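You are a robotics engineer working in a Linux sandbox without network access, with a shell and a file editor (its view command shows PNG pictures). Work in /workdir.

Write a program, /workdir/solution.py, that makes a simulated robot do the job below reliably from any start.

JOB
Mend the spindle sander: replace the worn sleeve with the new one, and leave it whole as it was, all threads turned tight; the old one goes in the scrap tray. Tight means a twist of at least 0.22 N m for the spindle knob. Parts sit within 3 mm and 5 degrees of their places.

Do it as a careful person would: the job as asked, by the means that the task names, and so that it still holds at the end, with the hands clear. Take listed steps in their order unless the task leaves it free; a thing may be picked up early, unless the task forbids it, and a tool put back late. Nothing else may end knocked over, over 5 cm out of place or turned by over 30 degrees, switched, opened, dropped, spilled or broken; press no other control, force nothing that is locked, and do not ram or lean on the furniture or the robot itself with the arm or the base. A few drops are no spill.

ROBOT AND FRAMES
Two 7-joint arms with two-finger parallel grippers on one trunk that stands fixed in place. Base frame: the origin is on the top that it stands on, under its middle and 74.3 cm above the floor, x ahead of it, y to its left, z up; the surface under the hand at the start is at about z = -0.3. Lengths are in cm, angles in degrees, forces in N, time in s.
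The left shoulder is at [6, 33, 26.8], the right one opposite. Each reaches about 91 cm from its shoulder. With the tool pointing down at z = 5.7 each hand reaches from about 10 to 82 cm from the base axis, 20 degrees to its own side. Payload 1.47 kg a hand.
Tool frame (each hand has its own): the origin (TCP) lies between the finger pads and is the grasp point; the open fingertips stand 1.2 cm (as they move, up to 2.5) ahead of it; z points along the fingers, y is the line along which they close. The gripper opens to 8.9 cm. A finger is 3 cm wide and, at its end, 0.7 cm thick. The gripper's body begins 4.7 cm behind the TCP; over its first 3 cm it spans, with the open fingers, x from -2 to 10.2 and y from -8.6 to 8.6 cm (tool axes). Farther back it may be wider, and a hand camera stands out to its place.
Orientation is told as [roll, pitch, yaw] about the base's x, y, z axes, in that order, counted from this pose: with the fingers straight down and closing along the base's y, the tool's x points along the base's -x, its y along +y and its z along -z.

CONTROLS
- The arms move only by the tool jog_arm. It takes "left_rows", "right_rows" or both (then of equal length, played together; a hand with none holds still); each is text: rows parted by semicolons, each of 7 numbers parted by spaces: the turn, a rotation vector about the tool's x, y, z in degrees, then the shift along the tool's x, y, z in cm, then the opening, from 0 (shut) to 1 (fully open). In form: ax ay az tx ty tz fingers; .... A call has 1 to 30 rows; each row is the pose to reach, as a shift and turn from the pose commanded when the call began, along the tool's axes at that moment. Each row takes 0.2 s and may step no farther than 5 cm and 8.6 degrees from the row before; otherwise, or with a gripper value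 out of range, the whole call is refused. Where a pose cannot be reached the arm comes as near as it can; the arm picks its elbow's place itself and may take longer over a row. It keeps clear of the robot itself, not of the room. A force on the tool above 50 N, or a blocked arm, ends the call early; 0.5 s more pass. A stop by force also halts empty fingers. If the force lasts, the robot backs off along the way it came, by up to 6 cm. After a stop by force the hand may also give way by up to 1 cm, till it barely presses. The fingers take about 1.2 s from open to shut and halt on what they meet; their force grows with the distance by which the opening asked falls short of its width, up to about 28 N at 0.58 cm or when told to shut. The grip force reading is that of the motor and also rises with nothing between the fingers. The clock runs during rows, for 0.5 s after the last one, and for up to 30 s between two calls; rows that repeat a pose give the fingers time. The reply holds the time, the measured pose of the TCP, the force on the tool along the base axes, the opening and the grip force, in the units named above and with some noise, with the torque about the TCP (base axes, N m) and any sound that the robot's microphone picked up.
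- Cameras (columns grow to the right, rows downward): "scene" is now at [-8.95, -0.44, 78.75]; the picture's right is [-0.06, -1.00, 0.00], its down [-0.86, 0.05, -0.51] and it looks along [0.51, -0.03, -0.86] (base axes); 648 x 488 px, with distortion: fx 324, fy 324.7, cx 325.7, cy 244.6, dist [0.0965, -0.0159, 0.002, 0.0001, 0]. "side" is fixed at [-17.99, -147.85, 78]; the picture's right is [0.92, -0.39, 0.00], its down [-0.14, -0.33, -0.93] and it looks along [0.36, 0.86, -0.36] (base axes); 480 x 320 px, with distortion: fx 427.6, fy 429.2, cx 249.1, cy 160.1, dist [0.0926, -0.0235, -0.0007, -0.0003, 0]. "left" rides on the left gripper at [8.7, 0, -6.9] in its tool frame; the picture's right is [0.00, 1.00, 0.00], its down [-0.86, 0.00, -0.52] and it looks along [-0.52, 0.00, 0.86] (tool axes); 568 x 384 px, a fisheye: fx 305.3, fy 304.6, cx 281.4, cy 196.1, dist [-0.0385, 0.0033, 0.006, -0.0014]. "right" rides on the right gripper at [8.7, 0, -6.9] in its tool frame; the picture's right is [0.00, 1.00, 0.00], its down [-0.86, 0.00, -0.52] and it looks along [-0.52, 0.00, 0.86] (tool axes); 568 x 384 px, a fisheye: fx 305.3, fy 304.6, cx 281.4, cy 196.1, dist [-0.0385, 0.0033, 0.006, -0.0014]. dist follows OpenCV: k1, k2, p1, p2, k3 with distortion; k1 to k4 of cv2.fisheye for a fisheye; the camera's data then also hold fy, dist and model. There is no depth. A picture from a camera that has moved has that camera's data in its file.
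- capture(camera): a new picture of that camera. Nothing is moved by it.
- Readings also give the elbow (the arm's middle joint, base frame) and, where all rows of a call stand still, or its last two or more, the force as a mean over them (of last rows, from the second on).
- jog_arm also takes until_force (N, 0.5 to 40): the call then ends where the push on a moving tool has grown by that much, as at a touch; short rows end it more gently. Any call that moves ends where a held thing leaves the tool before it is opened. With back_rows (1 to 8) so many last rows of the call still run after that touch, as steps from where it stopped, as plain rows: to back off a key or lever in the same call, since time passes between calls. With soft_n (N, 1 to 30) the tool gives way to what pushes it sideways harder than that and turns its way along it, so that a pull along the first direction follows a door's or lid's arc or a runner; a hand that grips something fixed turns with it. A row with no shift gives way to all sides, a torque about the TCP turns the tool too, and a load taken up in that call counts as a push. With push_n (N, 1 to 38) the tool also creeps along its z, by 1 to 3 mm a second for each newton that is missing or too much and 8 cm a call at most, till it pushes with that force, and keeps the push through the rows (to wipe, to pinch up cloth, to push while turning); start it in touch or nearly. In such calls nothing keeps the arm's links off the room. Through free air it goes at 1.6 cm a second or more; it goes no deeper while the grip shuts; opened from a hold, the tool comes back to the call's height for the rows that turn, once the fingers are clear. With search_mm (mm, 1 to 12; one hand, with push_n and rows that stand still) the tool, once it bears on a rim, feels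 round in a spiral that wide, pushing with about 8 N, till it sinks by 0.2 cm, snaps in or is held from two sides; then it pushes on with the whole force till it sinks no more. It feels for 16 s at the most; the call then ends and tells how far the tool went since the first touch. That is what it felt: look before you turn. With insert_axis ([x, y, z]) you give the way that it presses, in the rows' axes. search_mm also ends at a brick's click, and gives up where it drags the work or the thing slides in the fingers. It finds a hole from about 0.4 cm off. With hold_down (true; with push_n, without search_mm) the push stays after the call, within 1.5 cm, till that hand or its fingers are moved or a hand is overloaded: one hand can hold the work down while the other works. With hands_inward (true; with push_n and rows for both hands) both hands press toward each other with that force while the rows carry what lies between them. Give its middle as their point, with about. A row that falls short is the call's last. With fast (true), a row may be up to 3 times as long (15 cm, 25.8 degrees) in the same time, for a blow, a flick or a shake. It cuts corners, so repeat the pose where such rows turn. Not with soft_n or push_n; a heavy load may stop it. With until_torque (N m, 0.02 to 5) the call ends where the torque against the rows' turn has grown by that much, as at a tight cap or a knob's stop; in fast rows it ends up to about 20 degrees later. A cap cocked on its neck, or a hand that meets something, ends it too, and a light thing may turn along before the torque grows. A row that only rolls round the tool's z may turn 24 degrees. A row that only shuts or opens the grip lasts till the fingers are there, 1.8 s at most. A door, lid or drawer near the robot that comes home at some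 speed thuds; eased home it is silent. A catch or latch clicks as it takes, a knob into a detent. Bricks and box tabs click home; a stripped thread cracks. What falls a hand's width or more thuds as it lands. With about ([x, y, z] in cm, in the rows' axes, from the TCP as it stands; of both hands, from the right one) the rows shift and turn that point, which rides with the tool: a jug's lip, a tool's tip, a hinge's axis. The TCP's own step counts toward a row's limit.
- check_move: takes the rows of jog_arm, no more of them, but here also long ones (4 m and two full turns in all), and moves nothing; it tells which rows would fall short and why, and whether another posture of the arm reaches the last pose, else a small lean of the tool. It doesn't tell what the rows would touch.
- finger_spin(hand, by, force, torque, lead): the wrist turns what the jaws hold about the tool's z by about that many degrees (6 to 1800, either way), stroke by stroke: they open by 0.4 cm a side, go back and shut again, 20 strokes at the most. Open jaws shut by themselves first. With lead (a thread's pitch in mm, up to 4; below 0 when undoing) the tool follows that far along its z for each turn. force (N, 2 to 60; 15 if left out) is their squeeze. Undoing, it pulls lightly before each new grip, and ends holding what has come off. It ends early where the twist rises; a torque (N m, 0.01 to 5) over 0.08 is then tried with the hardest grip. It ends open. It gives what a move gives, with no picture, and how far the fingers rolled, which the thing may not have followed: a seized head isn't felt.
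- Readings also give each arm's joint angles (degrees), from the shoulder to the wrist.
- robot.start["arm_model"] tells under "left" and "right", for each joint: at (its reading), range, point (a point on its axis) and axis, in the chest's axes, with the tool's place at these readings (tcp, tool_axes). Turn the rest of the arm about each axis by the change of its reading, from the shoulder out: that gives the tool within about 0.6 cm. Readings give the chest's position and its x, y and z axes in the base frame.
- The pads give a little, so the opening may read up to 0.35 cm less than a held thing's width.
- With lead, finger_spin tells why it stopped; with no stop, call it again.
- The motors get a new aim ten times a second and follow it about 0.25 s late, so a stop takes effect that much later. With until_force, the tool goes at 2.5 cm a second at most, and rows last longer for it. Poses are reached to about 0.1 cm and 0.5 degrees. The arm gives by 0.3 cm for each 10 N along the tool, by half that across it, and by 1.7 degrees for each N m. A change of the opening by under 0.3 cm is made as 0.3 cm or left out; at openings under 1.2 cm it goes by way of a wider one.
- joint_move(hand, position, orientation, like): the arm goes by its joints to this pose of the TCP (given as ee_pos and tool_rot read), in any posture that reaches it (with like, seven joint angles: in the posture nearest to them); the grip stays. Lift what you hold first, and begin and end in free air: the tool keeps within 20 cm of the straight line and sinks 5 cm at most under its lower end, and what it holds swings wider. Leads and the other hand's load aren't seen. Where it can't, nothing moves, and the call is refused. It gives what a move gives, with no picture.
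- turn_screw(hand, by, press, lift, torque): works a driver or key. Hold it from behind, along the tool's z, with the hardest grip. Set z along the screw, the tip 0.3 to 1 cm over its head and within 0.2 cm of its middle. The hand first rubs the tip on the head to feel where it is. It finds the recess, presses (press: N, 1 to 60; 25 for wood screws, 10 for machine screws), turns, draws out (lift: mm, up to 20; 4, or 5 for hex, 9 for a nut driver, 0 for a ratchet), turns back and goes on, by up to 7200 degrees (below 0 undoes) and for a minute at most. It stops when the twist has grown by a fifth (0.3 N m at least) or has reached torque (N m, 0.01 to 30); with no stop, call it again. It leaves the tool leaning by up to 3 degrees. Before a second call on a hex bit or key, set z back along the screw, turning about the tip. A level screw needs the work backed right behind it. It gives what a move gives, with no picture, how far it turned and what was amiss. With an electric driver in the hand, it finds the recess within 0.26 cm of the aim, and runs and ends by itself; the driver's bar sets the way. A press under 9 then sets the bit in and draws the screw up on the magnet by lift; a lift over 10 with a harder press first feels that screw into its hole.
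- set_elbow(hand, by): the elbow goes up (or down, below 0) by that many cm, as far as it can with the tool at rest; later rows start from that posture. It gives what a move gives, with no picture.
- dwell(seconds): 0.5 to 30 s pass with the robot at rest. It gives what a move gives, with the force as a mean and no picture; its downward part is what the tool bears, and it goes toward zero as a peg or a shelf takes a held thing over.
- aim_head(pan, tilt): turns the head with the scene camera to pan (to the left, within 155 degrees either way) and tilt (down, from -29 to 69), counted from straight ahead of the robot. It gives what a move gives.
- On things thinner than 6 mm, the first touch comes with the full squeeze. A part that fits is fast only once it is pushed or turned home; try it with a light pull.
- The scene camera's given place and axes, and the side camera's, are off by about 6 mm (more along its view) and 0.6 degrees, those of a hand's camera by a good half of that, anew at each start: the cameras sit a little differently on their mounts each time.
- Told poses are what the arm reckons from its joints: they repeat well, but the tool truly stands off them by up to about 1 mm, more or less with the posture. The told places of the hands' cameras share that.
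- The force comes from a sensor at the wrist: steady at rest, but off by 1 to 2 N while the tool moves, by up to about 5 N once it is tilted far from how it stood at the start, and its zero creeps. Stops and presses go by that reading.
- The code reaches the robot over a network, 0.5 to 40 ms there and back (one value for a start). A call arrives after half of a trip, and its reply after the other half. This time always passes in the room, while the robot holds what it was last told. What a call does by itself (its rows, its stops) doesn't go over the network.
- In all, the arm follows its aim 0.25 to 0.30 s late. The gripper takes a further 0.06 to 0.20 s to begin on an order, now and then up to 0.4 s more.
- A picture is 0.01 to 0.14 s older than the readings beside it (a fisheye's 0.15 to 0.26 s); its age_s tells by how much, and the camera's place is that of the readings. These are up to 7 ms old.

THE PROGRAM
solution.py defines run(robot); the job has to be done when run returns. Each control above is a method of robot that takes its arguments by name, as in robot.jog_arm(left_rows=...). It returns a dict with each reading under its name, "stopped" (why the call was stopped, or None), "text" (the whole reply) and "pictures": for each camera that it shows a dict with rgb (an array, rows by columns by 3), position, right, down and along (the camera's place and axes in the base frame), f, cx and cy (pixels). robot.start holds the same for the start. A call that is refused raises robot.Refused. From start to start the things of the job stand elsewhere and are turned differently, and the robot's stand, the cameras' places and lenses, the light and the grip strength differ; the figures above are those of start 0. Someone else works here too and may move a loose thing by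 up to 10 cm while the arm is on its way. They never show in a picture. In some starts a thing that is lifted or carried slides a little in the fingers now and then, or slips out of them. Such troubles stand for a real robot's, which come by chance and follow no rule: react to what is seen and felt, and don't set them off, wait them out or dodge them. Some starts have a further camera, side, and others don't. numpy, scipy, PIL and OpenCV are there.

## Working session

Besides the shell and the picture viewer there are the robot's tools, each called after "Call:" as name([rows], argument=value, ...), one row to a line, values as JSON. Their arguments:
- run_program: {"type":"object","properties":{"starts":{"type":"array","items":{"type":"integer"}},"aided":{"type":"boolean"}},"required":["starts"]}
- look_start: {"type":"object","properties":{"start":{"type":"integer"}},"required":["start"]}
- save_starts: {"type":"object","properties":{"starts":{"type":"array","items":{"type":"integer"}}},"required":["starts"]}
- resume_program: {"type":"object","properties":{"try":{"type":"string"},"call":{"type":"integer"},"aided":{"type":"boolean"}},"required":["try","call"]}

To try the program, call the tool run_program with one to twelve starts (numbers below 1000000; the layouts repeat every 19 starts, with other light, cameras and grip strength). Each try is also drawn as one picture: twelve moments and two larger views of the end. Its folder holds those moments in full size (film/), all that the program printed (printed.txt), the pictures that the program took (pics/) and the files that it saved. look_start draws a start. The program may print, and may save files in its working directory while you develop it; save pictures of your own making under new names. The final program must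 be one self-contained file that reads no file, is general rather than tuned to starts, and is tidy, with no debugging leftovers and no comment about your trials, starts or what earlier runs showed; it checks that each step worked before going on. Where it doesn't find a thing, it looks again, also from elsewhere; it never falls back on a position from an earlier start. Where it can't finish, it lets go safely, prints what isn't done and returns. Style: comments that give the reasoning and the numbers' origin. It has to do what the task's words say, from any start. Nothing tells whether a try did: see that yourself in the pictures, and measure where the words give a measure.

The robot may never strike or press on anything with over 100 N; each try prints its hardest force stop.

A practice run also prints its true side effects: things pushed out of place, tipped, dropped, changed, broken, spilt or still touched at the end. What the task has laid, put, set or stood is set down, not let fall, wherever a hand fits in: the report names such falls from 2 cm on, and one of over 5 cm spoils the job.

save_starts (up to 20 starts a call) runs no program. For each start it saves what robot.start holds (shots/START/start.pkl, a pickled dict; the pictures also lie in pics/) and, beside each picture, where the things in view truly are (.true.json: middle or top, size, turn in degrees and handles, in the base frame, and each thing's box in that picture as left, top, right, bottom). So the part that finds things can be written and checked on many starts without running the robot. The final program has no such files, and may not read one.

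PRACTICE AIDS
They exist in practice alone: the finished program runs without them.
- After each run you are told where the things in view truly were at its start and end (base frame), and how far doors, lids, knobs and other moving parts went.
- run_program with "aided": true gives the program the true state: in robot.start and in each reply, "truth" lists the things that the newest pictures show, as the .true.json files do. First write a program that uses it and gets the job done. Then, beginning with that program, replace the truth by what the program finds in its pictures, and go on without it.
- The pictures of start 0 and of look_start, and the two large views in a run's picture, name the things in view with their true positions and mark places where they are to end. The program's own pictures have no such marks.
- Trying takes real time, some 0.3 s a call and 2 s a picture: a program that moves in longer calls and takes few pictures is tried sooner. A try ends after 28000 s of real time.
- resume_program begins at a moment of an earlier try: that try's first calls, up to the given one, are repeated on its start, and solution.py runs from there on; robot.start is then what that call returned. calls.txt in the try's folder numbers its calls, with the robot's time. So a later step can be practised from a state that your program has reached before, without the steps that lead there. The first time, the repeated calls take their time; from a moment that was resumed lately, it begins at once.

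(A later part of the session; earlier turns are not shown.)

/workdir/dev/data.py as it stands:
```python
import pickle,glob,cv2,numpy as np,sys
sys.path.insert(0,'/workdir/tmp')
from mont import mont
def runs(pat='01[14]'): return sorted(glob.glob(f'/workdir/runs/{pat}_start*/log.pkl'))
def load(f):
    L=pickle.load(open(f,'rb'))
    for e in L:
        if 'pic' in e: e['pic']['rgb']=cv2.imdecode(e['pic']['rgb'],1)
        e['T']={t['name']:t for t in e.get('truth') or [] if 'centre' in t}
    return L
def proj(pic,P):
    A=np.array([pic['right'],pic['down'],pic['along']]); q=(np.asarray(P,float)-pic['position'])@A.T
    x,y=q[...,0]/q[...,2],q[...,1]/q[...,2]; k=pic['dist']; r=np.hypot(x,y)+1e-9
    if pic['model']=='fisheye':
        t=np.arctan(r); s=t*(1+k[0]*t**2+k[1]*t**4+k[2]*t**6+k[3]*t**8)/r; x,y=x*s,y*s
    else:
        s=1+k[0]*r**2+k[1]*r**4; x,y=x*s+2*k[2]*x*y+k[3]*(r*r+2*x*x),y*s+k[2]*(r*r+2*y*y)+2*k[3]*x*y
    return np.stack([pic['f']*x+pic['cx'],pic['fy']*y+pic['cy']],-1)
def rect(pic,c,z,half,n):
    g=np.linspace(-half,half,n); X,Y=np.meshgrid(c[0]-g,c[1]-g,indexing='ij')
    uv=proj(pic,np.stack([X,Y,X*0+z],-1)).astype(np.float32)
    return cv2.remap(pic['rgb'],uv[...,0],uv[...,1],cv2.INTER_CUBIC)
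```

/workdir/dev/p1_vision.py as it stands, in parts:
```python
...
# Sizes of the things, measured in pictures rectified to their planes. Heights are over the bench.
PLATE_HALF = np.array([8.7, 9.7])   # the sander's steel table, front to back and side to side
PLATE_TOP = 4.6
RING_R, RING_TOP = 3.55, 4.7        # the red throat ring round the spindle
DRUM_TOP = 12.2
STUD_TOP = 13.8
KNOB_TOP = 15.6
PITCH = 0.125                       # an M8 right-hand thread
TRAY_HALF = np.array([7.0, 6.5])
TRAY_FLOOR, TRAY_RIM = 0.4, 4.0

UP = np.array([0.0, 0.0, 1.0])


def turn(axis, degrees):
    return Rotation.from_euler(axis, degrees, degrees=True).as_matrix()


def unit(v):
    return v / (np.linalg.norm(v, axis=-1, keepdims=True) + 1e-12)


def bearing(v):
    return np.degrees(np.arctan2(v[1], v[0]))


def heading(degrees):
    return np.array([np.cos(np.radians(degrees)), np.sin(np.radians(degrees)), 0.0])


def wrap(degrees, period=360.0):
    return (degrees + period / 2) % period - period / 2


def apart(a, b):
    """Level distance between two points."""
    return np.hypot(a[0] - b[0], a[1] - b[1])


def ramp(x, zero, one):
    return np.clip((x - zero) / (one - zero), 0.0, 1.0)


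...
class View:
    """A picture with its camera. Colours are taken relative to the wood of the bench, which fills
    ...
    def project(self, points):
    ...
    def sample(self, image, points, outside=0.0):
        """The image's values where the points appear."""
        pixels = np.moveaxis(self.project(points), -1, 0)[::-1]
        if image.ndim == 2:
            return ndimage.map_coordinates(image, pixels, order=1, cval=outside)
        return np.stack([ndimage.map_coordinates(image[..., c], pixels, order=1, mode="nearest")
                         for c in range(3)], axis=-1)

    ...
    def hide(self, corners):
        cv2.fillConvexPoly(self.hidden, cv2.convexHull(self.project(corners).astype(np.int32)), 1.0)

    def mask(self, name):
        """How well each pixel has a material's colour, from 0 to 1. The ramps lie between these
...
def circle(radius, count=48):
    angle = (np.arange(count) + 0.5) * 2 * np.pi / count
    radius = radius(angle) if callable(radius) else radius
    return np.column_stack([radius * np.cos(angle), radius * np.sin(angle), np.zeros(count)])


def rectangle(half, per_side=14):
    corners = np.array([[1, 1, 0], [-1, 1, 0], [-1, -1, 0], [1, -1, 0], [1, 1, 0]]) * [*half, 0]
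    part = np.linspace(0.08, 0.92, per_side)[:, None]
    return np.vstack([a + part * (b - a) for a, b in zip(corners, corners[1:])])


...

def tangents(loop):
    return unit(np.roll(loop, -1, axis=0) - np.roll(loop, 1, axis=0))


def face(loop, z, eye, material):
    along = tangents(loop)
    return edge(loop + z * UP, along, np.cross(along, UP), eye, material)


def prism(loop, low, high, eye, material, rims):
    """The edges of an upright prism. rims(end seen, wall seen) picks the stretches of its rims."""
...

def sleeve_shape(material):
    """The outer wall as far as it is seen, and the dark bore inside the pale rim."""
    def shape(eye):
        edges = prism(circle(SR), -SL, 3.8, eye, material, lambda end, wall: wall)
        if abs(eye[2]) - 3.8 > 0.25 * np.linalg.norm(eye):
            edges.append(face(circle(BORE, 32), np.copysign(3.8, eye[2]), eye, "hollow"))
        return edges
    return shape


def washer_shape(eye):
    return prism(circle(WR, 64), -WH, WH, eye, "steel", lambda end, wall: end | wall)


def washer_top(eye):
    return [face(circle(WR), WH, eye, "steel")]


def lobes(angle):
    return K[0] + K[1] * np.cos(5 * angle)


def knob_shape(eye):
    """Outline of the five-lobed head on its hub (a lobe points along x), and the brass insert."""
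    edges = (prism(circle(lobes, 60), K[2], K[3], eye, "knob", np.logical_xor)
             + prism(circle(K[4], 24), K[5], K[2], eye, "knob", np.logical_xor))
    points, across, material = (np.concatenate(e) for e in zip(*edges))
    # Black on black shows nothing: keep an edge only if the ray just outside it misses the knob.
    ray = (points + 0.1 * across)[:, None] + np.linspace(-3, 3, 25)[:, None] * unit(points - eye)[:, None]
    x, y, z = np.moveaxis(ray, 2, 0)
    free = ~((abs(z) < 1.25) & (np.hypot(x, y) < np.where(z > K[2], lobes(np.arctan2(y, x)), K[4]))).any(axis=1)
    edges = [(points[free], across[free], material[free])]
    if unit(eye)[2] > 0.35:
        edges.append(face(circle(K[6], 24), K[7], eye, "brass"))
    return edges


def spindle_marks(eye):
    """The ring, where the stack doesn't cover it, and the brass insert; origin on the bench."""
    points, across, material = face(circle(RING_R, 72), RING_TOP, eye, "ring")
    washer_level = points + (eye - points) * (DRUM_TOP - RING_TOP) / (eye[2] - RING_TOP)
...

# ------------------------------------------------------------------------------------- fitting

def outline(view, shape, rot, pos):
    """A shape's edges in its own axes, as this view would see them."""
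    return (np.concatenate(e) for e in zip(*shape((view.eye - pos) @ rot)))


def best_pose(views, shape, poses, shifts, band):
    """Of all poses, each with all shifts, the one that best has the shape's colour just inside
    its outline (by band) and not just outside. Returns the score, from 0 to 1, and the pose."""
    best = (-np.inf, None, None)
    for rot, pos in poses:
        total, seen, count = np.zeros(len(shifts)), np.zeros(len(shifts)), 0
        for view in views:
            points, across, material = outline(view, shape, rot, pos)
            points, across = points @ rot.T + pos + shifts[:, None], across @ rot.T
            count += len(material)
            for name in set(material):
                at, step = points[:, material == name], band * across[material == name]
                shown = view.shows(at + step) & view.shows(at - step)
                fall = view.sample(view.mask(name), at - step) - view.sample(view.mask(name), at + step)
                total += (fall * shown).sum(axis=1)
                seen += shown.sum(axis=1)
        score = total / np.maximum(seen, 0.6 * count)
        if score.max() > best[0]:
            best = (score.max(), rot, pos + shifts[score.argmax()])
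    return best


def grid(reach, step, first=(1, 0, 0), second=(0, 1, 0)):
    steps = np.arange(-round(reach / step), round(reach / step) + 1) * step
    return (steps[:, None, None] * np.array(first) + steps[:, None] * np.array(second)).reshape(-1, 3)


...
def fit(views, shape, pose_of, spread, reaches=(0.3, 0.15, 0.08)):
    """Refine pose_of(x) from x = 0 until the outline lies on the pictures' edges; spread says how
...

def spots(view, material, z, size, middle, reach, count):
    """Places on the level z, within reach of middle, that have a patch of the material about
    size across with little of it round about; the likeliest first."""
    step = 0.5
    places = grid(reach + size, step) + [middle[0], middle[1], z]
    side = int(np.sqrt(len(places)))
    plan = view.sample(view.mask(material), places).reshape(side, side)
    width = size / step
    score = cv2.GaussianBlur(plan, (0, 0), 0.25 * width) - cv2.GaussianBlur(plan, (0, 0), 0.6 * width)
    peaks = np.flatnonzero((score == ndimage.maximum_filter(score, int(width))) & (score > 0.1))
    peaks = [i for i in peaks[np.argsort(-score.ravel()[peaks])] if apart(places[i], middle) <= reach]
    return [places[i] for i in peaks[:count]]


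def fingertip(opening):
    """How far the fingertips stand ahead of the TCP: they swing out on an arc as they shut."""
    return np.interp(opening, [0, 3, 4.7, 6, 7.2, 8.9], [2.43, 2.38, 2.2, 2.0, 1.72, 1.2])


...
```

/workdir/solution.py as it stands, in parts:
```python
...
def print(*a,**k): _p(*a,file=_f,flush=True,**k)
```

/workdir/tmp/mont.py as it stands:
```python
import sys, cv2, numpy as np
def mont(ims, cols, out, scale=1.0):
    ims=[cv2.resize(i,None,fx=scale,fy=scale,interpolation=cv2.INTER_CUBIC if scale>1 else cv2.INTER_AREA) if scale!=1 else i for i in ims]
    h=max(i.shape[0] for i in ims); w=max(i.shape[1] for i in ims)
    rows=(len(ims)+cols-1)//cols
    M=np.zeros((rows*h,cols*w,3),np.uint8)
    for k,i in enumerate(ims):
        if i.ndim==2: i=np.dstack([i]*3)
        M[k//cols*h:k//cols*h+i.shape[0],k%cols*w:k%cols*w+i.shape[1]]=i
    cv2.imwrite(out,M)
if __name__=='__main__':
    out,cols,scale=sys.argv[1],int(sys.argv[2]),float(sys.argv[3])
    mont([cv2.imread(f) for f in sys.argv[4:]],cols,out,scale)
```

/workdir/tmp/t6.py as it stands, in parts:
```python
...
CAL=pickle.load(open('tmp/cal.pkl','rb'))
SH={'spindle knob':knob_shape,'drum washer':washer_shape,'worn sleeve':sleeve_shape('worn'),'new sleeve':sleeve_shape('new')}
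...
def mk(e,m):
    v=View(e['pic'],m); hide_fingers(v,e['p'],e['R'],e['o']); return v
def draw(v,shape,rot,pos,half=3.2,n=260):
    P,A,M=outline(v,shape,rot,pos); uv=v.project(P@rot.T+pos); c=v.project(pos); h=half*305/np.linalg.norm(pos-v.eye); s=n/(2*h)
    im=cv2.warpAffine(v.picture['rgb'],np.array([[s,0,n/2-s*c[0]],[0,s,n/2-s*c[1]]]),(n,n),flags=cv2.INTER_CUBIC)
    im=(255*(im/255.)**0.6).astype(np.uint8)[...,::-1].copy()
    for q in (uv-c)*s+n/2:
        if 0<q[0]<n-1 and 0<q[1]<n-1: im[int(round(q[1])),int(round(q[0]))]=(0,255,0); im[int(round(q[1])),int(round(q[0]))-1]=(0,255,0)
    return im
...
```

```bash
cd /workdir
python3 - <<'E'
s=open('dev/p1_vision.py').read()
a=s.index('def sleeve_shape'); b=s.index('# ------------------------------------------------------------------------------------- fitting')
s=s[:a]+'''def sleeve_shape(material):
    """The outer wall as far as it is seen, and the dark bore behind the near half of the pale rim."""
    def shape(eye):
        edges = prism(circle(SLEEVE_R), -SLEEVE_HALF, SLEEVE_HALF, eye, material, lambda end, wall: wall)
        if abs(eye[2]) - SLEEVE_HALF > 0.25 * np.linalg.norm(eye):
            bore = face(circle(BORE_R), np.copysign(SLEEVE_HALF, eye[2]), eye, "hollow")
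            edges.append(only(bore, bore[0][:, :2] @ unit(eye[:2]) > -0.6))
        return edges
    return shape


def washer_shape(eye):
    return prism(circle(WASHER_R, 64), -WASHER_HALF, WASHER_HALF, eye, "steel", np.logical_or)


def lobes(angle):
    return KNOB_R - LOBE_DEPTH * (1 - np.cos(5 * angle)) / 2


def knob_shape(eye):
    """Outline of the five-lobed head on its hub (a lobe points along x), and the brass insert."""
    edges = joined(prism(circle(lobes, 60), *KNOB_HEAD, eye, "knob", np.logical_xor)
                   + prism(circle(HUB_R, 24), -KNOB_HALF, KNOB_HEAD[0], eye, "knob", np.logical_xor))
    # Black on black shows nothing: keep an edge only if the ray just outside it misses the knob.
    points, across, _ = edges
    ray = (points + 0.1 * across)[:, None] + np.linspace(-3, 3, 25)[:, None] * unit(points - eye)[:, None]
    x, y, z = np.moveaxis(ray, 2, 0)
    hit = (abs(z) < KNOB_HALF) & (np.hypot(x, y) < np.where(z > KNOB_HEAD[0], lobes(np.arctan2(y, x)), HUB_R))
    brass = [face(circle(BRASS_R, 24), KNOB_HALF, eye, "brass")] if unit(eye)[2] > 0.35 else []
    return [only(edges, ~hit.any(axis=1))] + brass


def ring_edge(eye):
    """The red ring as far as the stack doesn't cover it. The sander's origin is on the bench."""
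    ring = face(circle(RING_R, 72), RING_TOP, eye, "ring")
    at_washer = ring[0] + (eye - ring[0]) * (DRUM_TOP - RING_TOP) / (eye[2] - RING_TOP)
    return only(ring, (np.hypot(*at_washer[:, :2].T) > WASHER_R + 0.4) & (ring[0][:, :2] @ unit(eye[:2]) > -1.5))


def sander_shape(eye):
    return [ring_edge(eye), face(rectangle(PLATE_HALF), PLATE_TOP, eye, "steel")]


def spindle_marks(eye):
    """Two sharp circles on the spindle's axis, 11 cm apart in height."""
    return [ring_edge(eye), face(circle(BRASS_R, 36), KNOB_TOP, eye, "brass")]


def tray_shape(eye):
    return prism(rectangle(TRAY_HALF), 0.0, TRAY_RIM, eye, "tray", np.logical_xor)[:2]


'''+s[b:]
s=s.replace('''def tangents(loop):''','''def only(edges, keep):
    return tuple(column[keep] for column in edges)


def joined(edges):
    return tuple(np.concatenate(column) for column in zip(*edges))


def tangents(loop):''')
s=s.replace("return (np.concatenate(e) for e in zip(*shape((view.eye - pos) @ rot)))","return joined(shape((view.eye - pos) @ rot))")
s=s.replace('''TRAY_FLOOR, TRAY_RIM = 0.4, 4.0
''','''TRAY_FLOOR, TRAY_RIM = 0.4, 4.0
# The loose parts have their origin at half their height.
SLEEVE_R, BORE_R, SLEEVE_HALF = 2.04, 1.88, 3.8
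WASHER_R, WASHER_HALF = 2.36, 0.45
KNOB_R, LOBE_DEPTH, HUB_R, BRASS_R, KNOB_HALF = 1.92, 0.54, 0.89, 0.58, 1.25
KNOB_HEAD = (-0.14, 1.18)           # lower and upper edge of the lobed head
''')
s=s.replace('''def spots(view,''','''def refine(view, shape, rot, pos, spread, frame=np.eye(3), reaches=(0.3, 0.15, 0.08)):
    """Fit a pose; spread holds three shifts and three turns in the given frame's axes."""
    def pose_of(x):
        return Rotation.from_rotvec(frame @ x[3:], degrees=True).as_matrix() @ rot, pos + frame @ x[:3]

    x, support = fit([view], shape, pose_of, np.array(spread), reaches)
    return (support, *pose_of(x))


def spots(view,''')
open('dev/p1_vision.py','w').write(s)
E
cat > tmp/t8.py <<'E'
import sys; sys.path.insert(0,'dev'); sys.path.insert(0,'tmp')
from t6 import *
import json,time
ims=[]
for i in range(19):
    s=pickle.load(open(f'shots/{i}/start.pkl','rb')); T={t['name']:t for t in json.load(open(glob.glob(f'shots/{i}/pics/*scene.true.json')[0]))['things'] if 'centre' in t}
    v=View(s['pictures']['scene']); line=f'{i:2d} '; t0=time.time()
    for n,shape,mat,zs,size,zc,yaws in (('drum washer',sander_shape,'ring',4.7,7,0,range(0,180,10)),('scrap tray',tray_shape,'tray',3,13,0,range(0,90,10)),('new sleeve',SH['new sleeve'],'new',3.8,5,3.8,[0])):
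        R=[]
        for sp in spots(v,mat,zs,size,(30,0),50,4):
            sc,rot,pos=best_pose([v],shape,[(turn('z',y),np.array([*sp[:2],zc])) for y in yaws],grid(3,.5),.5)
            sup,rot,pos=refine(v,shape,rot,pos,[.5,.5,.3,.01,.01,8],reaches=(.8,.4))
            R.append((round(sc,2),round(sup,2),round(apart(pos,T[n]['centre']),1) if n in T else -1))
        R=[tuple(map(float,r)) for r in sorted(R,reverse=True)]; line+=f' | {R[:2]}'
    print(line,round(time.time()-t0,1))
for f in runs()[:8]:
    L=load(f); v=mk(L[1],CAL[f][0]); c=CAL[f][1]
    sc,rot,pos=best_pose([v],sander_shape,[(turn('z',y),c) for y in range(0,180,10)],grid(3,.5),.5)
    sup,rot,pos=refine(v,lambda e:sander_shape(e)[1:],rot,pos,[.5,.5,.3,.01,.01,8],reaches=(.8,.4,.15)); print('plate',round(sc,2),round(sup,2),((pos-c)@rot).round(2),round(bearing(rot[:,0])),end=' ')
    ims.append(draw(v,sander_shape,rot,pos,13,330))
    p=np.array([*L[1]['T']['scrap tray']['centre'][:2],c[2]])
    sc,rot,pos=best_pose([v],tray_shape,[(turn('z',y),p) for y in range(0,180,10)],grid(3,.5),.5)
    sup,rot,pos=refine(v,tray_shape,rot,pos,[.5,.5,.01,.01,.01,8],reaches=(.8,.4,.15)); print('tray',round(sc,2),round(sup,2),(pos-p).round(2),round(bearing(rot[:,0])))
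    ims.append(draw(v,tray_shape,rot,pos,11,330))
mont(ims[:4],4,'tmp/m.png')
E
python3 tmp/t8.py
```

```text
 0  | [(0.69, 0.97, 0.7), (0.22, 0.55, 29.3)] | [(0.54, 0.91, 0.9)] | [(0.64, 0.91, 0.6)] 0.3
 1  | [(0.72, 1.0, 0.2), (0.23, 0.39, 28.3)] | [(0.49, 0.59, -1.0)] | [(0.65, 0.94, 0.5)] 0.3
 2  | [(0.62, 0.96, 0.6), (0.17, 0.51, 35.2)] | [(0.53, 0.8, 0.8)] | [(0.56, 0.92, 1.6), (0.08, 0.41, 49.8)] 0.2
 3  | [(0.7, 0.96, 0.3), (0.22, 0.39, 28.2)] | [(0.59, 0.84, 0.8)] | [(0.66, 0.91, 0.8)] 0.3
 4  | [(0.81, 0.99, 1.4), (0.25, 0.51, 28.8)] | [(0.52, 0.71, 1.3)] | [(0.64, 0.9, 1.2)] 0.3
 5  | [(0.73, 0.99, 2.6), (0.21, 0.5, 25.0)] | [(0.49, 0.91, 2.0)] | [(0.68, 0.92, 2.3), (0.14, 0.4, 24.1)] 0.3
 6  | [(0.66, 0.99, 0.4), (0.17, 0.52, 32.3)] | [(0.55, 0.8, 0.7)] | [(0.61, 0.91, 0.6), (0.1, 0.45, 38.1)] 0.2
 7  | [(0.71, 1.0, 0.6), (0.21, 0.35, 23.1)] | [(0.5, 0.73, 0.5)] | [(0.59, 0.92, 0.4)] 0.3
 8  | [(0.71, 1.0, 0.7), (0.17, 0.46, 26.5)] | [(0.52, 0.79, 0.7)] | [(0.65, 0.93, 1.1), (0.14, 0.39, 29.3)] 0.3
 9  | [(0.73, 0.99, 1.2), (0.22, 0.49, 25.9)] | [(0.53, 0.66, 1.0)] | [(0.63, 0.9, 1.0)] 0.3
10  | [(0.83, 0.98, 0.8), (0.21, 0.45, 29.8)] | [(0.6, 0.91, 1.6), (0.09, 0.42, 52.1)] | [(0.6, 0.93, 1.6), (0.13, 0.32, 43.5)] 0.4
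11  | [(0.79, 0.99, 0.3), (0.19, 0.39, 26.8)] | [(0.48, 0.73, 0.6)] | [(0.55, 0.92, 0.5), (0.14, 0.56, 16.9)] 0.4
12  | [(0.65, 1.0, 1.0), (0.21, 0.44, 24.8)] | [(0.47, 0.52, 1.2)] | [(0.57, 0.87, 0.6)] 0.2
13  | [(0.62, 0.99, 0.8), (0.23, 0.46, 23.5)] | [(0.58, 0.73, 0.5)] | [(0.51, 0.89, 1.0)] 0.2
14  | [(0.58, 0.99, 1.3), (0.22, 0.45, 29.9)] | [(0.51, 0.73, 1.8)] | [(0.53, 0.87, 1.2)] 0.2
15  | [(0.9, 1.0, 0.4), (0.24, 0.43, 23.8)] | [(0.47, 0.73, 0.4), (0.1, 0.45, 47.1)] | [(0.6, 0.93, 0.7), (0.1, 0.36, 40.6)] 0.4
16  | [(0.89, 1.0, 0.6), (0.23, 0.37, 30.4)] | [(0.48, 0.46, 0.2)] | [(0.65, 0.88, 0.8)] 0.3
17  | [(0.72, 0.96, 0.6), (0.2, 0.33, 26.8)] | [(0.56, 0.82, 1.1)] | [(0.68, 0.93, 1.0), (0.1, 0.34, 45.2)] 0.4
18  | [(0.71, 1.0, 0.4), (0.21, 0.28, 29.1)] | [(0.48, 0.66, 1.5), (0.09, 0.37, 45.8)] | [(0.56, 0.9, 1.0), (0.09, 0.3, 51.2)] 0.4
plate 0.93 1.0 [-0.05  0.03  0.3 ] 2 tray 0.73 0.5 [ 0.   -0.28 -0.  ] 2
plate 0.89 0.98 [-0.02  0.01  0.15] -4 tray 0.7 0.5 [ 0.15 -0.12 -0.  ] -4
plate 0.84 1.0 [-0.07 -0.    0.25] 4 tray 0.69 0.54 [ 0.19 -0.23 -0.  ] 4
plate 0.99 1.0 [-0.04  0.02  0.26] 1 tray 0.78 0.5 [ 0.04 -0.14 -0.  ] 1
plate 0.98 1.0 [-0.07 -0.02  0.29] -1 tray 0.74 0.5 [ 0.19 -0.36 -0.  ] -1
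plate 0.97 1.0 [-0.06 -0.01  0.34] 2 tray 0.73 0.54 [ 0.05 -0.35 -0.  ] 1
plate 0.98 0.98 [-0.06  0.08  0.31] -1 tray 0.81 0.61 [-0.03 -0.11 -0.  ] -1
plate 0.99 1.0 [-0.04  0.    0.27] -2 tray 0.75 0.52 [ 0.22 -0.18 -0.  ] -2
```

View /workdir/tmp/m.png

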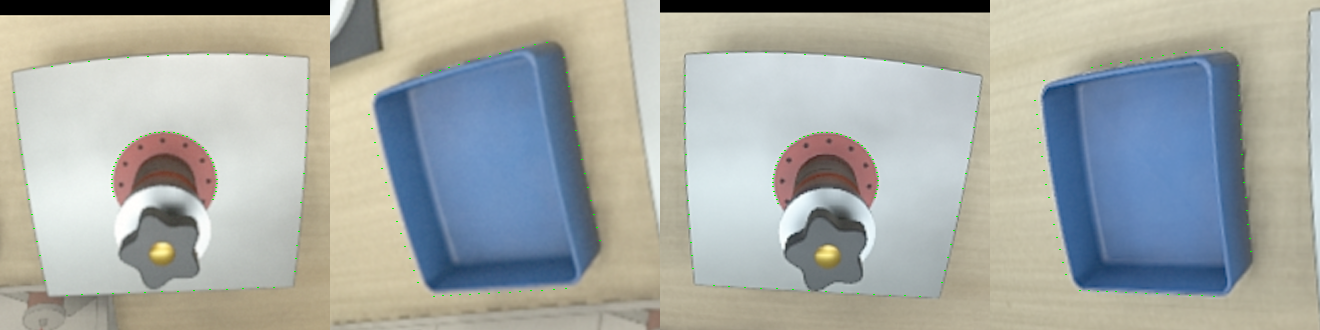

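```bash
cd /workdir && python3 - <<'E'
s=open('dev/p1_vision.py').read()
s=s.replace("np.array([8.7, 9.7])","np.array([8.8, 9.8])").replace("np.array([7.0, 6.5])","np.array([6.8, 6.3])")
s=s.replace('''                total += (fall * shown).sum(axis=1)''','''                if name == "steel":     # steel on steel shows only as a step in brightness
                    jump = view.sample(view.light, at - step) - view.sample(view.light, at + step)
                    fall = np.maximum(fall, ramp(abs(jump), 0.08, 0.4))
                total += (fall * shown).sum(axis=1)''')
s=s[:s.index('def fingertip')]
open('dev/p1_vision.py','w').write(s)
E
cat > dev/p2_world.py <<'E'
# ------------------------------------------------------------------------- things and the bench

def solid(*rims):
    """Points on the rims of a body, from (loop, height) pairs."""
    return np.vstack([loop + z * UP for loop, z in rims])


class Thing:
    """Something to be found in pictures. patch is the height and size of its patch of colour;
    rests lists the ways it can lie, as (tilt, the headings that look different)."""

    def __init__(self, name, shape, material, patch, body, rests):
        self.name, self.shape, self.material = name, shape, material
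        self.patch, self.body, self.rests = patch, body, rests
        self.rot, self.pos = np.eye(3), None    # where it was last seen

    def covers(self, points, margin=0.0):
        """Which points lie over or under the thing's bounding box."""
        if self.pos is None:
            return np.zeros(np.shape(points)[:-1], bool)
        local = (points - self.pos) @ self.rot
        return np.all(abs(local[..., :2]) < self.body[:, :2].max(axis=0) + margin, axis=-1)


class Part(Thing):
    """A part of the stack. It is gripped at grip_height on its axis, where it is width across, by
    asking for the opening squeeze. Its foot belongs at seat and enters the spindle at mouth."""

    def __init__(self, *looks, grip_height, width, squeeze, seat, mouth, reversible=True, seated=True):
        super().__init__(*looks)
        self.grip_height, self.width, self.squeeze = grip_height, width, squeeze
        self.seat, self.mouth, self.reversible, self.seated = seat, mouth, reversible, seated
        self.half = self.body[:, 2].max()

    def upright(self):
        return self.rot[2, 2] > 0.95


def make_sleeve(material, seated):
    # The card tube gives: 3.85 cm holds it with about 7 N; from 16 N on it would pinch the drum.
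    body = solid((circle(SLEEVE_R), -SLEEVE_HALF), (circle(SLEEVE_R), SLEEVE_HALF))
    return Part(material + " sleeve", sleeve_shape(material), material, (3.0, 5.0), body,
                [(0, [0]), (90, range(0, 180, 12))],
                grip_height=2.1, width=4.1, squeeze=3.85, seat=PLATE_TOP, mouth=DRUM_TOP, seated=seated)


def make_washer():
    body = solid((circle(WASHER_R), -WASHER_HALF), (circle(WASHER_R), WASHER_HALF))
    return Part("washer", washer_shape, "steel", (0.9, 4.7), body, [(0, [0]), (90, range(0, 180, 15))],
                grip_height=0.0, width=4.7, squeeze=0.0, seat=DRUM_TOP, mouth=STUD_TOP)


def make_knob():
    # Tipped over, it rests on its hub and two lobes (56 degrees), on two lobes, or on its head.
    body = solid((circle(HUB_R), -KNOB_HALF), (circle(lobes), KNOB_HEAD[0]), (circle(lobes), KNOB_HALF))
    rests = [(0, range(0, 72, 12)), (-56, range(0, 360, 20)), (-90, range(0, 360, 20)), (180, range(0, 72, 12))]
    return Part("knob", knob_shape, "knob", (1.8, 3.8), body, rests,
                grip_height=0.5, width=3.7, squeeze=0.0, seat=KNOB_TOP - 2 * KNOB_HALF, mouth=STUD_TOP)


class Bench:
    """What is known of the bench: its height, the things of the job, and the space that is free."""

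    def __init__(self):
        self.z = 0.0    # the robot stands on this same top; a touch gives the exact height later
        self.sander = Thing("sander", sander_shape, "ring", (RING_TOP, 2 * RING_R),
                            solid((rectangle(PLATE_HALF), 0), (rectangle(PLATE_HALF), PLATE_TOP)),
                            [(0, range(0, 180, 10))])
        self.tray = Thing("scrap tray", tray_shape, "tray", (2.0, 13.0),
                          solid((rectangle(TRAY_HALF), 0), (rectangle(TRAY_HALF), TRAY_RIM)),
                          [(0, range(0, 180, 10))])
        self.worn, self.new = make_sleeve("worn", True), make_sleeve("new", False)
        self.washer, self.knob = make_washer(), make_knob()
        self.parts = [self.worn, self.new, self.washer, self.knob]
        # Columns 1 cm apart over all that the arms reach. Space counts as filled until seen empty.
        x, y = np.meshgrid(np.arange(0.0, 76), np.arange(-65.0, 66), indexing="ij")
        self.cells = np.dstack([x, y, np.zeros_like(x)])
        self.levels = np.arange(0.0, TALLEST, 2)
        self.filled = np.ones((*x.shape, len(self.levels)), bool)

    def over_spindle(self, height):
        return np.array([*self.sander.pos[:2], self.z + height])

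    def floor(self, pos):
        """The height of what a loose part would lie on at pos."""
        return self.z + (PLATE_TOP if self.sander.covers(pos) else TRAY_FLOOR if self.tray.covers(pos) else 0)

    def carve(self, view):
        """Wherever the camera sees wood, the sander or the tray, the space before them is empty."""
        behind = (view.mask("wood") > 0.5).astype(np.uint8)
        for thing in (self.sander, self.tray):
            if thing.pos is not None and apart(thing.pos, view.eye) < 1.5 * (view.eye[2] - self.z):
                pixels = view.project(thing.body @ thing.rot.T + thing.pos).astype(np.int32)
                cv2.fillConvexPoly(behind, cv2.convexHull(pixels), 1)
        # Close specks, then shrink by what the camera's pose may be off, so thin boards stay.
        behind = cv2.erode(cv2.dilate(behind, np.ones((3, 3))), np.ones((9, 9))) * (1 - view.hidden)
        i, j, k = np.nonzero(self.filled)
        self.filled[i, j, k] = view.sample(behind, self.cells[i, j] + (self.z + self.levels[k])[:, None] * UP) < 0.5

    def heights(self, without=None):
        """How high each column is filled over the bench, leaving one part out."""
        heights = (self.filled * (self.levels + 2)).max(axis=2)
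        heights[self.sander.covers(self.cells) & (heights < PLATE_TOP)] = PLATE_TOP
        heights[self.tray.covers(self.cells) & ~self.tray.covers(self.cells, -1.0) & (heights < TRAY_RIM)] = TRAY_RIM
        bodies = [part.body @ part.rot.T + part.pos for part in self.parts
                  if part is not without and part.pos is not None]
        if self.sander.pos is not None:
            bodies.append(circle(SLEEVE_R) + self.over_spindle(STUD_TOP))
        for body in bodies:
            shadow = np.zeros(heights.shape, np.uint8)
            corners = np.rint(body - self.cells[0, 0])[:, 1::-1].astype(np.int32)
            cv2.fillConvexPoly(shadow, cv2.convexHull(corners), 1)
            heights = np.maximum(heights, shadow * (body[:, 2].max() - self.z))
        return heights

    def depth_gauge(self, without=None):
        """A function that tells how deep points lie in something, with 1 cm to spare sideways."""
        tops = self.z + ndimage.maximum_filter(self.heights(without), 3)
        return lambda points: ndimage.map_coordinates(
            tops, (points - self.cells[0, 0])[:, :2].T, order=0, mode="nearest") - points[:, 2]

    def free_place(self, part, hands):
        """A bare place near the spindle with room for the gripper, in easy reach of the hands."""
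        room = ndimage.distance_transform_edt(np.pad(self.heights(part) == 0, 1))[1:-1, 1:-1]
        cells = np.moveaxis(self.cells, 2, 0)
        cost = apart(cells, self.sander.pos) - 6 * np.minimum(room, 9)      # the open gripper spans 8.6 a side
        for hand in hands:
            cost += 10 * np.maximum(abs(apart(cells, hand.shoulder) - np.mean(REACH)) - 18, 0)
        return self.cells[np.unravel_index(cost.argmin(), cost.shape)] + self.z * UP

    def detect(self, view, thing, middle, reach):
        """The pose in which the thing is seen within reach of middle, or None."""
        height, size = thing.patch
        places = []
        for level in (0.0, PLATE_TOP) if thing in self.parts else (0.0,):
            for spot in spots(view, thing.material, self.z + level + height, size, middle, reach, 4):
                floor = self.floor(spot) if thing in self.parts else self.z
                if abs(floor - self.z - level) < 1:
                    places.append(np.array([spot[0], spot[1], floor]))
        best = (SEEN, None)
        for tilt, headings in thing.rests:
            rots = [turn("z", h) @ turn("y", tilt) for h in headings]
            lift = -(thing.body @ rots[0].T)[:, 2].min() * UP
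            for place in places:
                match, *pose = self.match(view, thing, rots, place + lift)
                if match > best[0]:
                    best = (match, pose)
                if best[0] > SURELY_SEEN:
                    return best[1]
        return best[1]

    @staticmethod
    def match(view, thing, rots, pos):
        """Fit the thing near pos, coarse to fine. The match is colour score times outline support."""
        band = 2.2 * np.linalg.norm(pos - view.eye) / view.picture["f"]     # just over the blur of 2 pixels
        coarse = max(band, 0.35)
        _, rot, pos = best_pose([view], thing.shape, [(rot, pos) for rot in rots], grid(2.5, coarse), coarse)
        support, rot, pos = refine(view, thing.shape, rot, pos, ON_FLOOR, reaches=(1.5 * coarse, coarse, band / 2))
        return support * best_pose([view], thing.shape, [(rot, pos)], np.zeros((1, 3)), band)[0], rot, pos


E
python3 - <<'E'
s=open('/workdir/dev/p1_vision.py').read()
s=s.replace('''UP = np.array([0.0, 0.0, 1.0])
''','''TALLEST = 28.0                      # nothing on the bench is higher; the leaflets stand 26.5

REACH = (19.0, 64.0)                # level distance from the shoulder at which a hand can point down
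SEEN, SURELY_SEEN = 0.25, 0.6
ON_FLOOR = (0.4, 0.4, 0.02, 0.01, 0.01, 8.0)

UP = np.array([0.0, 0.0, 1.0])
''')
open('/workdir/dev/p1_vision.py','w').write(s)
E
cat > dev/p3_hand.py <<'E'
# --------------------------------------------------------------------------------------- hands

FULL_OPENING = 8.88
LEANS = (-32.0, 58.0)   # the hand can lean so far at the bench: toward its camera, and away from it


class Trouble(Exception):
    """A step went otherwise than planned. It may work when begun afresh."""


def attitude(yaw, lean):
    """The tool's axes: fingers down, tipped about their closing line (the camera rises), turned."""
    return turn("z", yaw) @ turn("y", lean) @ np.diag([-1.0, 1.0, -1.0])


def raised(pose, by):
    """Poses are (x, y, z, yaw, lean). The yaw isn't wrapped, as it stands for the wrist's angle."""
    return pose + [0, 0, by, 0, 0]


def placed(points, pose):
    return points @ attitude(*pose[3:]).T + pose[:3]


def fingertip(opening):
    """How far the fingertips stand ahead of the TCP: they swing out on an arc as they shut."""
    return np.interp(opening, [0, 3, 4.7, 6, 7.2, 8.9], [2.43, 2.38, 2.2, 2.0, 1.72, 1.2])


def hull(opening):
    """Points on the outside of fingers, links, body, camera and wrist, in the tool's axes."""
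    half, tip = opening / 2, fingertip(opening)
    profile = [(half + 0.7, tip), (half + 1.8, -0.8), (half + 3.2, -2.5), (8.6, -4.7), (4.0, -4.7)]
    fingers = [(x, side * y, z) for x in (-1.5, 0, 1.5) for side in (-1, 1) for y, z in profile]
    camera = [(x, y, -4.7) for x in (4, 6, 8, 10.2) for y in (-2, 0, 2)]
    return np.vstack([fingers, camera, solid(*[(circle(5.0, 12), z) for z in (-9, -14, -19, -24)])])


class Hand:
    def __init__(self, robot, side):
        self.robot, self.side = robot, side
        self.sign = 1 if side == "left" else -1
        self.shoulder = np.add(robot.start["arm_model"][side]["point"][0], robot.start["chest position"])
        self.mount = np.zeros(6)                # correction of the camera's told pose
        self.load = None                        # the part in the fingers,
        self.load_rot = self.load_pos = None    # and its pose in the tool's axes
        self.read(robot.start)
        self.asked = self.opening
        yaw = bearing(self.rot[:, 1]) - 90
        wrist_yaw = bearing(self.pos - self.shoulder) + 180 + self.wrist
        self.aim = np.array([*self.pos, wrist_yaw + wrap(yaw - wrist_yaw), 0.0])    # the commanded pose
        self.aim_rot = self.rot

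    def read(self, reply):
        def value(name):
            return np.array(reply[f"{self.side}_{name}"])

        self.pos, self.opening, self.moment = value("ee_pos"), float(value("opening")), value("moment")
        self.rot = turn("xyz", value("tool_rot")) @ attitude(0, 0)
        self.wrist = self.sign * value("joint angles")[6]       # rises with the yaw, within +-175

    def holds(self):
        """Empty fingers would have gone on to the opening asked."""
        return self.load is not None and self.opening > max(self.asked + 0.08, self.load.width - 0.7)

    def jog(self, rows, end, **options):
        """Play rows that lead to the pose end. True if a touch that was asked for stopped them."""
        text = ";".join(" ".join(f"{v:.4f}" for v in (*row, min(self.asked / FULL_OPENING, 1))) for row in rows)
        reply = self.robot.jog_arm(**{f"{self.side}_rows": text}, **options)
        self.read(reply)
        self.aim, self.aim_rot = np.array(end, float), attitude(*end[3:])
        stopped = reply["stopped"] or ""
        strayed = (np.linalg.norm(self.pos - self.aim[:3]) > 0.8
                   or Rotation.from_matrix(self.aim_rot.T @ self.rot).magnitude() > np.radians(4))
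        if stopped or strayed or "push_n" in options:       # the robot now aims at where it is
            self.aim[:3], self.aim_rot = self.pos, self.rot
            wrist_yaw = bearing(self.pos - self.shoulder) + 180 + self.wrist
            self.aim[3] = wrist_yaw + wrap(bearing(self.rot[:, 1]) - 90 - wrist_yaw)
        if self.load and not self.holds():
            lost, self.load = self.load, None
            lost.pos = self.pos.copy()
            raise Trouble(f"the {lost.name} is no longer in the fingers")
        if not options.keys() & {"until_force", "until_torque", "push_n"} and (stopped or strayed):
            raise Trouble(f"the {self.side} hand didn't get where it was sent. {stopped}")
        return bool(stopped) or strayed

    def rows(self, poses):
        return [[*Rotation.from_matrix(self.aim_rot.T @ attitude(*pose[3:])).as_rotvec(degrees=True),
                 *(pose[:3] - self.aim[:3]) @ self.aim_rot] for pose in poses]

    def follow(self, poses, **options):
        # 20 rows of 8 degrees stay under the half turn that a rotation vector can tell.
        for chunk in np.array_split(poses, np.ceil(len(poses) / 20)):
            if self.jog(self.rows(chunk), chunk[-1], **options):
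                return True
        return False

    def move(self, pose, step=2.5, **options):
        """Go straight to a pose, by step a row."""
        change = pose - self.aim
        count = np.ceil(max(np.linalg.norm(change[:3]) / step, np.linalg.norm(change[3:]) / 7.5, 1))
        return self.follow(np.linspace(self.aim, pose, int(count) + 1)[1:], **options)

    def arc(self, pose):
        """The level way to a pose round the shoulder, so that it stays within reach."""
        ends = [(apart(p, self.shoulder), bearing(p[:3] - self.shoulder), *p[3:]) for p in (self.aim, pose)]
        count = np.ceil(max(apart(pose, self.aim) / 2.5, np.linalg.norm(pose[3:] - self.aim[3:]) / 7.5, 1))
        return np.array([[*(self.shoulder + radius * heading(angle))[:2], self.aim[2], yaw, lean]
                         for radius, angle, yaw, lean in np.linspace(*ends, int(count) + 1)[1:]])

    def fingers(self, opening):
        self.asked = opening
        self.jog([[0] * 6], self.aim)

    def release(self):
        part, self.load = self.load, None
        if part:
            part.rot, part.pos = self.rot @ self.load_rot, self.pos + self.rot @ self.load_pos
        self.fingers(min(self.opening + 1.4, FULL_OPENING))

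    def spin(self, degrees, step, lead=0.0, **options):
        """Turn the load about its own axis, clockwise from above, sinking by lead a turn."""
        angles = np.linspace(0, degrees, int(np.ceil(abs(degrees) / step)) + 1)[1:]
        axis = self.load_pos * [1, 1, 0]
        end = self.aim + [0, 0, -lead * degrees / 360, -degrees, 0]
        end[:3] += self.aim_rot @ axis - attitude(*end[3:]) @ axis
        return self.jog([[0, 0, a, 0, 0, lead * a / 360] for a in angles], end, about=axis.tolist(), **options)

    def workable_yaw(self, pos, yaw):
        """The same yaw, give or take full turns, at which the wrist is nearest its middle at pos."""
        middle = bearing(pos - self.shoulder) + 180
        return middle + wrap(yaw - middle)

    def may_reach(self, pose):
        """A rough test. The wrist is 25 cm behind the TCP; its angle is known within 25 degrees."""
        wrist = placed(-25 * UP, pose)
        return (REACH[0] - 2 < apart(wrist, self.shoulder) < REACH[1] + 2
                and abs(pose[3] - bearing(wrist - self.shoulder) - 180) < 150)

    def reaches(self, pose):
        """Ask the robot whether it can come down on a pose from above."""
        way = self.arc(pose)
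        way[:, 2] = max(pose[2], KNOB_TOP + 8)
        way = np.vstack([way[::-4][::-1], np.linspace(way[-1], pose, 4)[1:]])
        text = ";".join(" ".join(f"{v:.3f}" for v in (*row, 0.7)) for row in self.rows(way))
        return self.robot.check_move(**{f"{self.side}_rows": text})["text"].startswith("every row is in reach")

    def look(self):
        self.read(self.robot.dwell(seconds=0.5))    # the picture is up to 0.26 s older than its pose
        view = View(self.robot.capture(camera=self.side)["pictures"][self.side], self.mount)
        tip = fingertip(self.opening) + 0.1
        for side in (-1, 1):    # each finger, then its links, as (distance from the pad, z)
            for profile in ([(-0.1, tip), (0.9, tip), (-0.1, -2), (1.6, -2)],
                            [(0.3, -0.8), (1.8, -0.8), (0.3, -5), (5, -5)]):
                corners = [(x, side * (self.opening / 2 + y), z) for x in (-1.7, 1.7) for y, z in profile]
                view.hide(self.pos + corners @ self.rot.T)
        return view


E
cat > dev/build.sh <<'E'
#!/bin/bash
# build.sh [extra files appended]
cd /workdir; cat dev/p1_vision.py dev/p2_world.py dev/p3_hand.py dev/p4_job.py > dev/sol.py
cat dev/sol.py "$@" > solution.py
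E
chmod +x dev/build.sh; touch dev/p4_job.py; cat dev/p[1-4]*.py > dev/sol.py
cat > dev/tv.py <<'E'
import sys; sys.path.insert(0,'/workdir/dev'); sys.path.insert(0,'/workdir/tmp')
from data import *
import sol,time
from sol import *
CAL=pickle.load(open('/workdir/tmp/cal.pkl','rb'))
def mk(e,m):
    if e['cam']=='scene': return View(e['pic'])
    v=View(e['pic'],m); tip=fingertip(e['o'])+.1
    for side in (-1, 1):
        for profile in ([(-0.1, tip), (0.9, tip), (-0.1, -2), (1.6, -2)],[(0.3, -0.8), (1.8, -0.8), (0.3, -5), (5, -5)]):
            v.hide(e['p'] + [(x, side * (e['o'] / 2 + y), z) for x in (-1.7, 1.7) for y, z in profile] @ e['R'].T)
    return v
def truepose(e,n):
    t=e['T'][n]; p=np.array(t['centre'],float)
    if n=='spindle knob' and t['tilt']<5: p-=0.14*heading(t['yaw'])
    return turn('z',t['yaw']),p
def draw(v,shape,rot,pos,half=3.2,n=260):
    P,A,M=outline(v,shape,rot,pos); uv=v.project(P@rot.T+pos); c=v.project(pos); h=half*305/np.linalg.norm(pos-v.eye); s=n/(2*h)
    im=cv2.warpAffine(v.picture['rgb'],np.array([[s,0,n/2-s*c[0]],[0,s,n/2-s*c[1]]]),(n,n),flags=cv2.INTER_CUBIC)
    im=(255*(im/255.)**0.6).astype(np.uint8)[...,::-1].copy()
    for q in (uv-c)*s+n/2:
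        if 0<q[0]<n-1 and 0<q[1]<n-1: im[int(round(q[1])),int(round(q[0]))]=(0,255,0); im[int(round(q[1])),int(round(q[0]))-1]=(0,255,0)
    return im
def hmap(h): return cv2.resize(cv2.applyColorMap((np.clip(h/28,0,1)*255).astype(np.uint8)[::-1,::-1],cv2.COLORMAP_TURBO),None,fx=3,fy=3,interpolation=cv2.INTER_NEAREST)
E
cat > tmp/t9.py <<'E'
import sys; sys.path.insert(0,'dev')
from tv import *
ims=[]; sol.SURELY_SEEN=2
M=[]
om=Bench.match
def match(view,thing,rots,pos):
    r=om(view,thing,rots,pos); M.append(r); return r
Bench.match=staticmethod(match)
for f in runs():
    L=load(f); m,c,_=CAL[f]; B=Bench(); B.z=c[2]
    sc=mk([e for e in L if e['cam']=='scene'][0],m)
    for t in (B.sander,B.tray): t.rot,t.pos=B.detect(mk(L[1],m),t,(30,0),50)
    t0=time.time(); B.carve(sc)
    for e in L[:5]: B.carve(mk(e,m))
    ims.append(hmap(B.heights())); line=f[18:25]+f' {time.time()-t0:.1f}'
    for n,t in (('new sleeve',B.new),('drum washer',B.washer),('spindle knob',B.knob),('worn sleeve',B.worn)):
        E=[e for e in L if e['tag']==('far ' if t is not B.worn else 'put ')+n]
        if not E or (t is B.washer and len(E)<2): continue
        e=E[-1]; R,p=truepose(e,n); M.clear(); t0=time.time(); r=B.detect(mk(e,m),t,p,30)
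        good=[s for s,rot,pos in M if apart(pos,p)<.6 and rot[2,2]>.9]; bad=[s for s,rot,pos in M if apart(pos,p)>3]; wrong=[s for s,rot,pos in M if apart(pos,p)<3 and rot[2,2]<.9]
        line+=f' | {n[:4]} {max(good+[0]):.2f} {max(wrong+[0]):.2f} {max(bad+[0]):.2f} e={apart(r[1],p) if r else -1:.2f} {time.time()-t0:.1f}s'
    print(line,flush=True)
mont(ims[:12],4,'tmp/m.png')
E
python3 tmp/t9.py
```

```text
start1/ 0.1 | new  0.62 0.00 0.02 e=0.11 0.1s | drum 0.88 0.09 0.58 e=0.02 0.5s | spin 0.95 0.70 0.29 e=0.06 1.2s | worn 0.53 0.05 0.11 e=0.10 0.5s
start2/ 0.1 | new  0.63 0.00 0.02 e=0.17 0.1s | drum 0.90 0.11 0.41 e=0.11 0.7s | spin 0.98 0.56 0.37 e=0.09 1.2s | worn 0.60 0.05 0.15 e=0.16 0.4s
start3/ 0.1 | new  0.64 0.00 0.02 e=0.03 0.1s | drum 0.85 0.11 0.24 e=0.03 0.5s | spin 0.99 0.71 0.27 e=0.08 1.1s | worn 0.57 0.13 0.10 e=0.06 0.5s
start10 0.1 | new  0.61 0.00 0.03 e=0.10 0.1s | drum 0.92 0.09 0.34 e=0.14 0.6s | spin 0.99 0.69 0.35 e=0.11 1.1s | worn 0.49 0.07 0.10 e=0.08 0.5s
start11 0.1 | new  0.61 0.00 0.02 e=0.01 0.1s | drum 0.88 0.14 0.28 e=0.13 0.5s | spin 0.91 0.69 0.57 e=0.15 1.1s | worn 0.64 0.15 0.12 e=0.21 0.5s
start13 0.1 | new  0.60 0.00 0.03 e=0.03 0.1s | drum 0.95 0.14 0.31 e=0.01 0.7s | spin 0.99 0.77 0.38 e=0.05 1.1s | worn 0.56 0.09 0.07 e=0.05 0.5s
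start14 0.1 | new  0.62 0.00 0.02 e=0.05 0.1s | drum 0.88 0.11 0.33 e=0.16 0.5s | spin 0.98 0.60 0.34 e=0.11 1.2s | worn 0.60 0.00 0.08 e=0.15 0.5s
start15 0.1 | new  0.65 0.00 0.03 e=0.03 0.1s | drum 0.87 0.09 0.22 e=0.05 0.5s | spin 0.97 0.71 0.38 e=0.13 1.1s | worn 0.55 0.00 0.15 e=0.02 0.5s
start16 0.1 | new  0.55 0.00 0.02 e=0.14 0.1s | drum 0.94 0.18 0.36 e=0.18 0.6s | spin 0.87 0.68 0.38 e=0.24 1.1s | worn 0.00 0.08 0.12 e=-1.00 0.4s
start4/ 0.1 | new  0.57 0.00 0.02 e=0.05 0.1s | drum 1.00 0.11 0.35 e=0.15 0.8s | spin 0.90 0.76 0.45 e=0.09 1.1s | worn 0.51 0.07 0.16 e=0.02 0.4s
start5/ 0.1 | new  0.62 0.00 0.02 e=0.02 0.1s | drum 0.87 0.09 0.71 e=0.10 0.5s | spin 0.96 0.64 0.29 e=0.10 1.1s | worn 0.50 0.05 0.05 e=0.08 0.5s
start6/ 0.1 | new  0.66 0.00 0.03 e=0.05 0.1s | drum 0.87 0.16 0.33 e=0.10 0.6s | spin 0.96 0.56 0.27 e=0.10 1.1s | worn 0.60 0.02 0.07 e=0.15 0.5s
start7/ 0.1 | new  0.65 0.00 0.01 e=0.07 0.1s | drum 0.88 0.10 0.38 e=0.12 0.5s | spin 0.98 0.62 0.56 e=0.09 1.1s | worn 0.62 0.03 0.17 e=0.10 0.5s
start8/ 0.1 | new  0.59 0.00 0.03 e=0.15 0.1s | drum 0.61 0.10 0.28 e=0.15 0.6s | spin 0.00 0.00 0.35 e=24.13 1.1s | worn 0.51 0.04 0.10 e=0.12 0.4s
start9/ 0.1 | new  0.64 0.00 0.02 e=0.09 0.1s | drum 0.87 0.09 0.37 e=0.13 0.5s | spin 0.97 0.65 0.41 e=0.09 1.1s | worn 0.58 0.08 0.11 e=0.07 0.5s
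```

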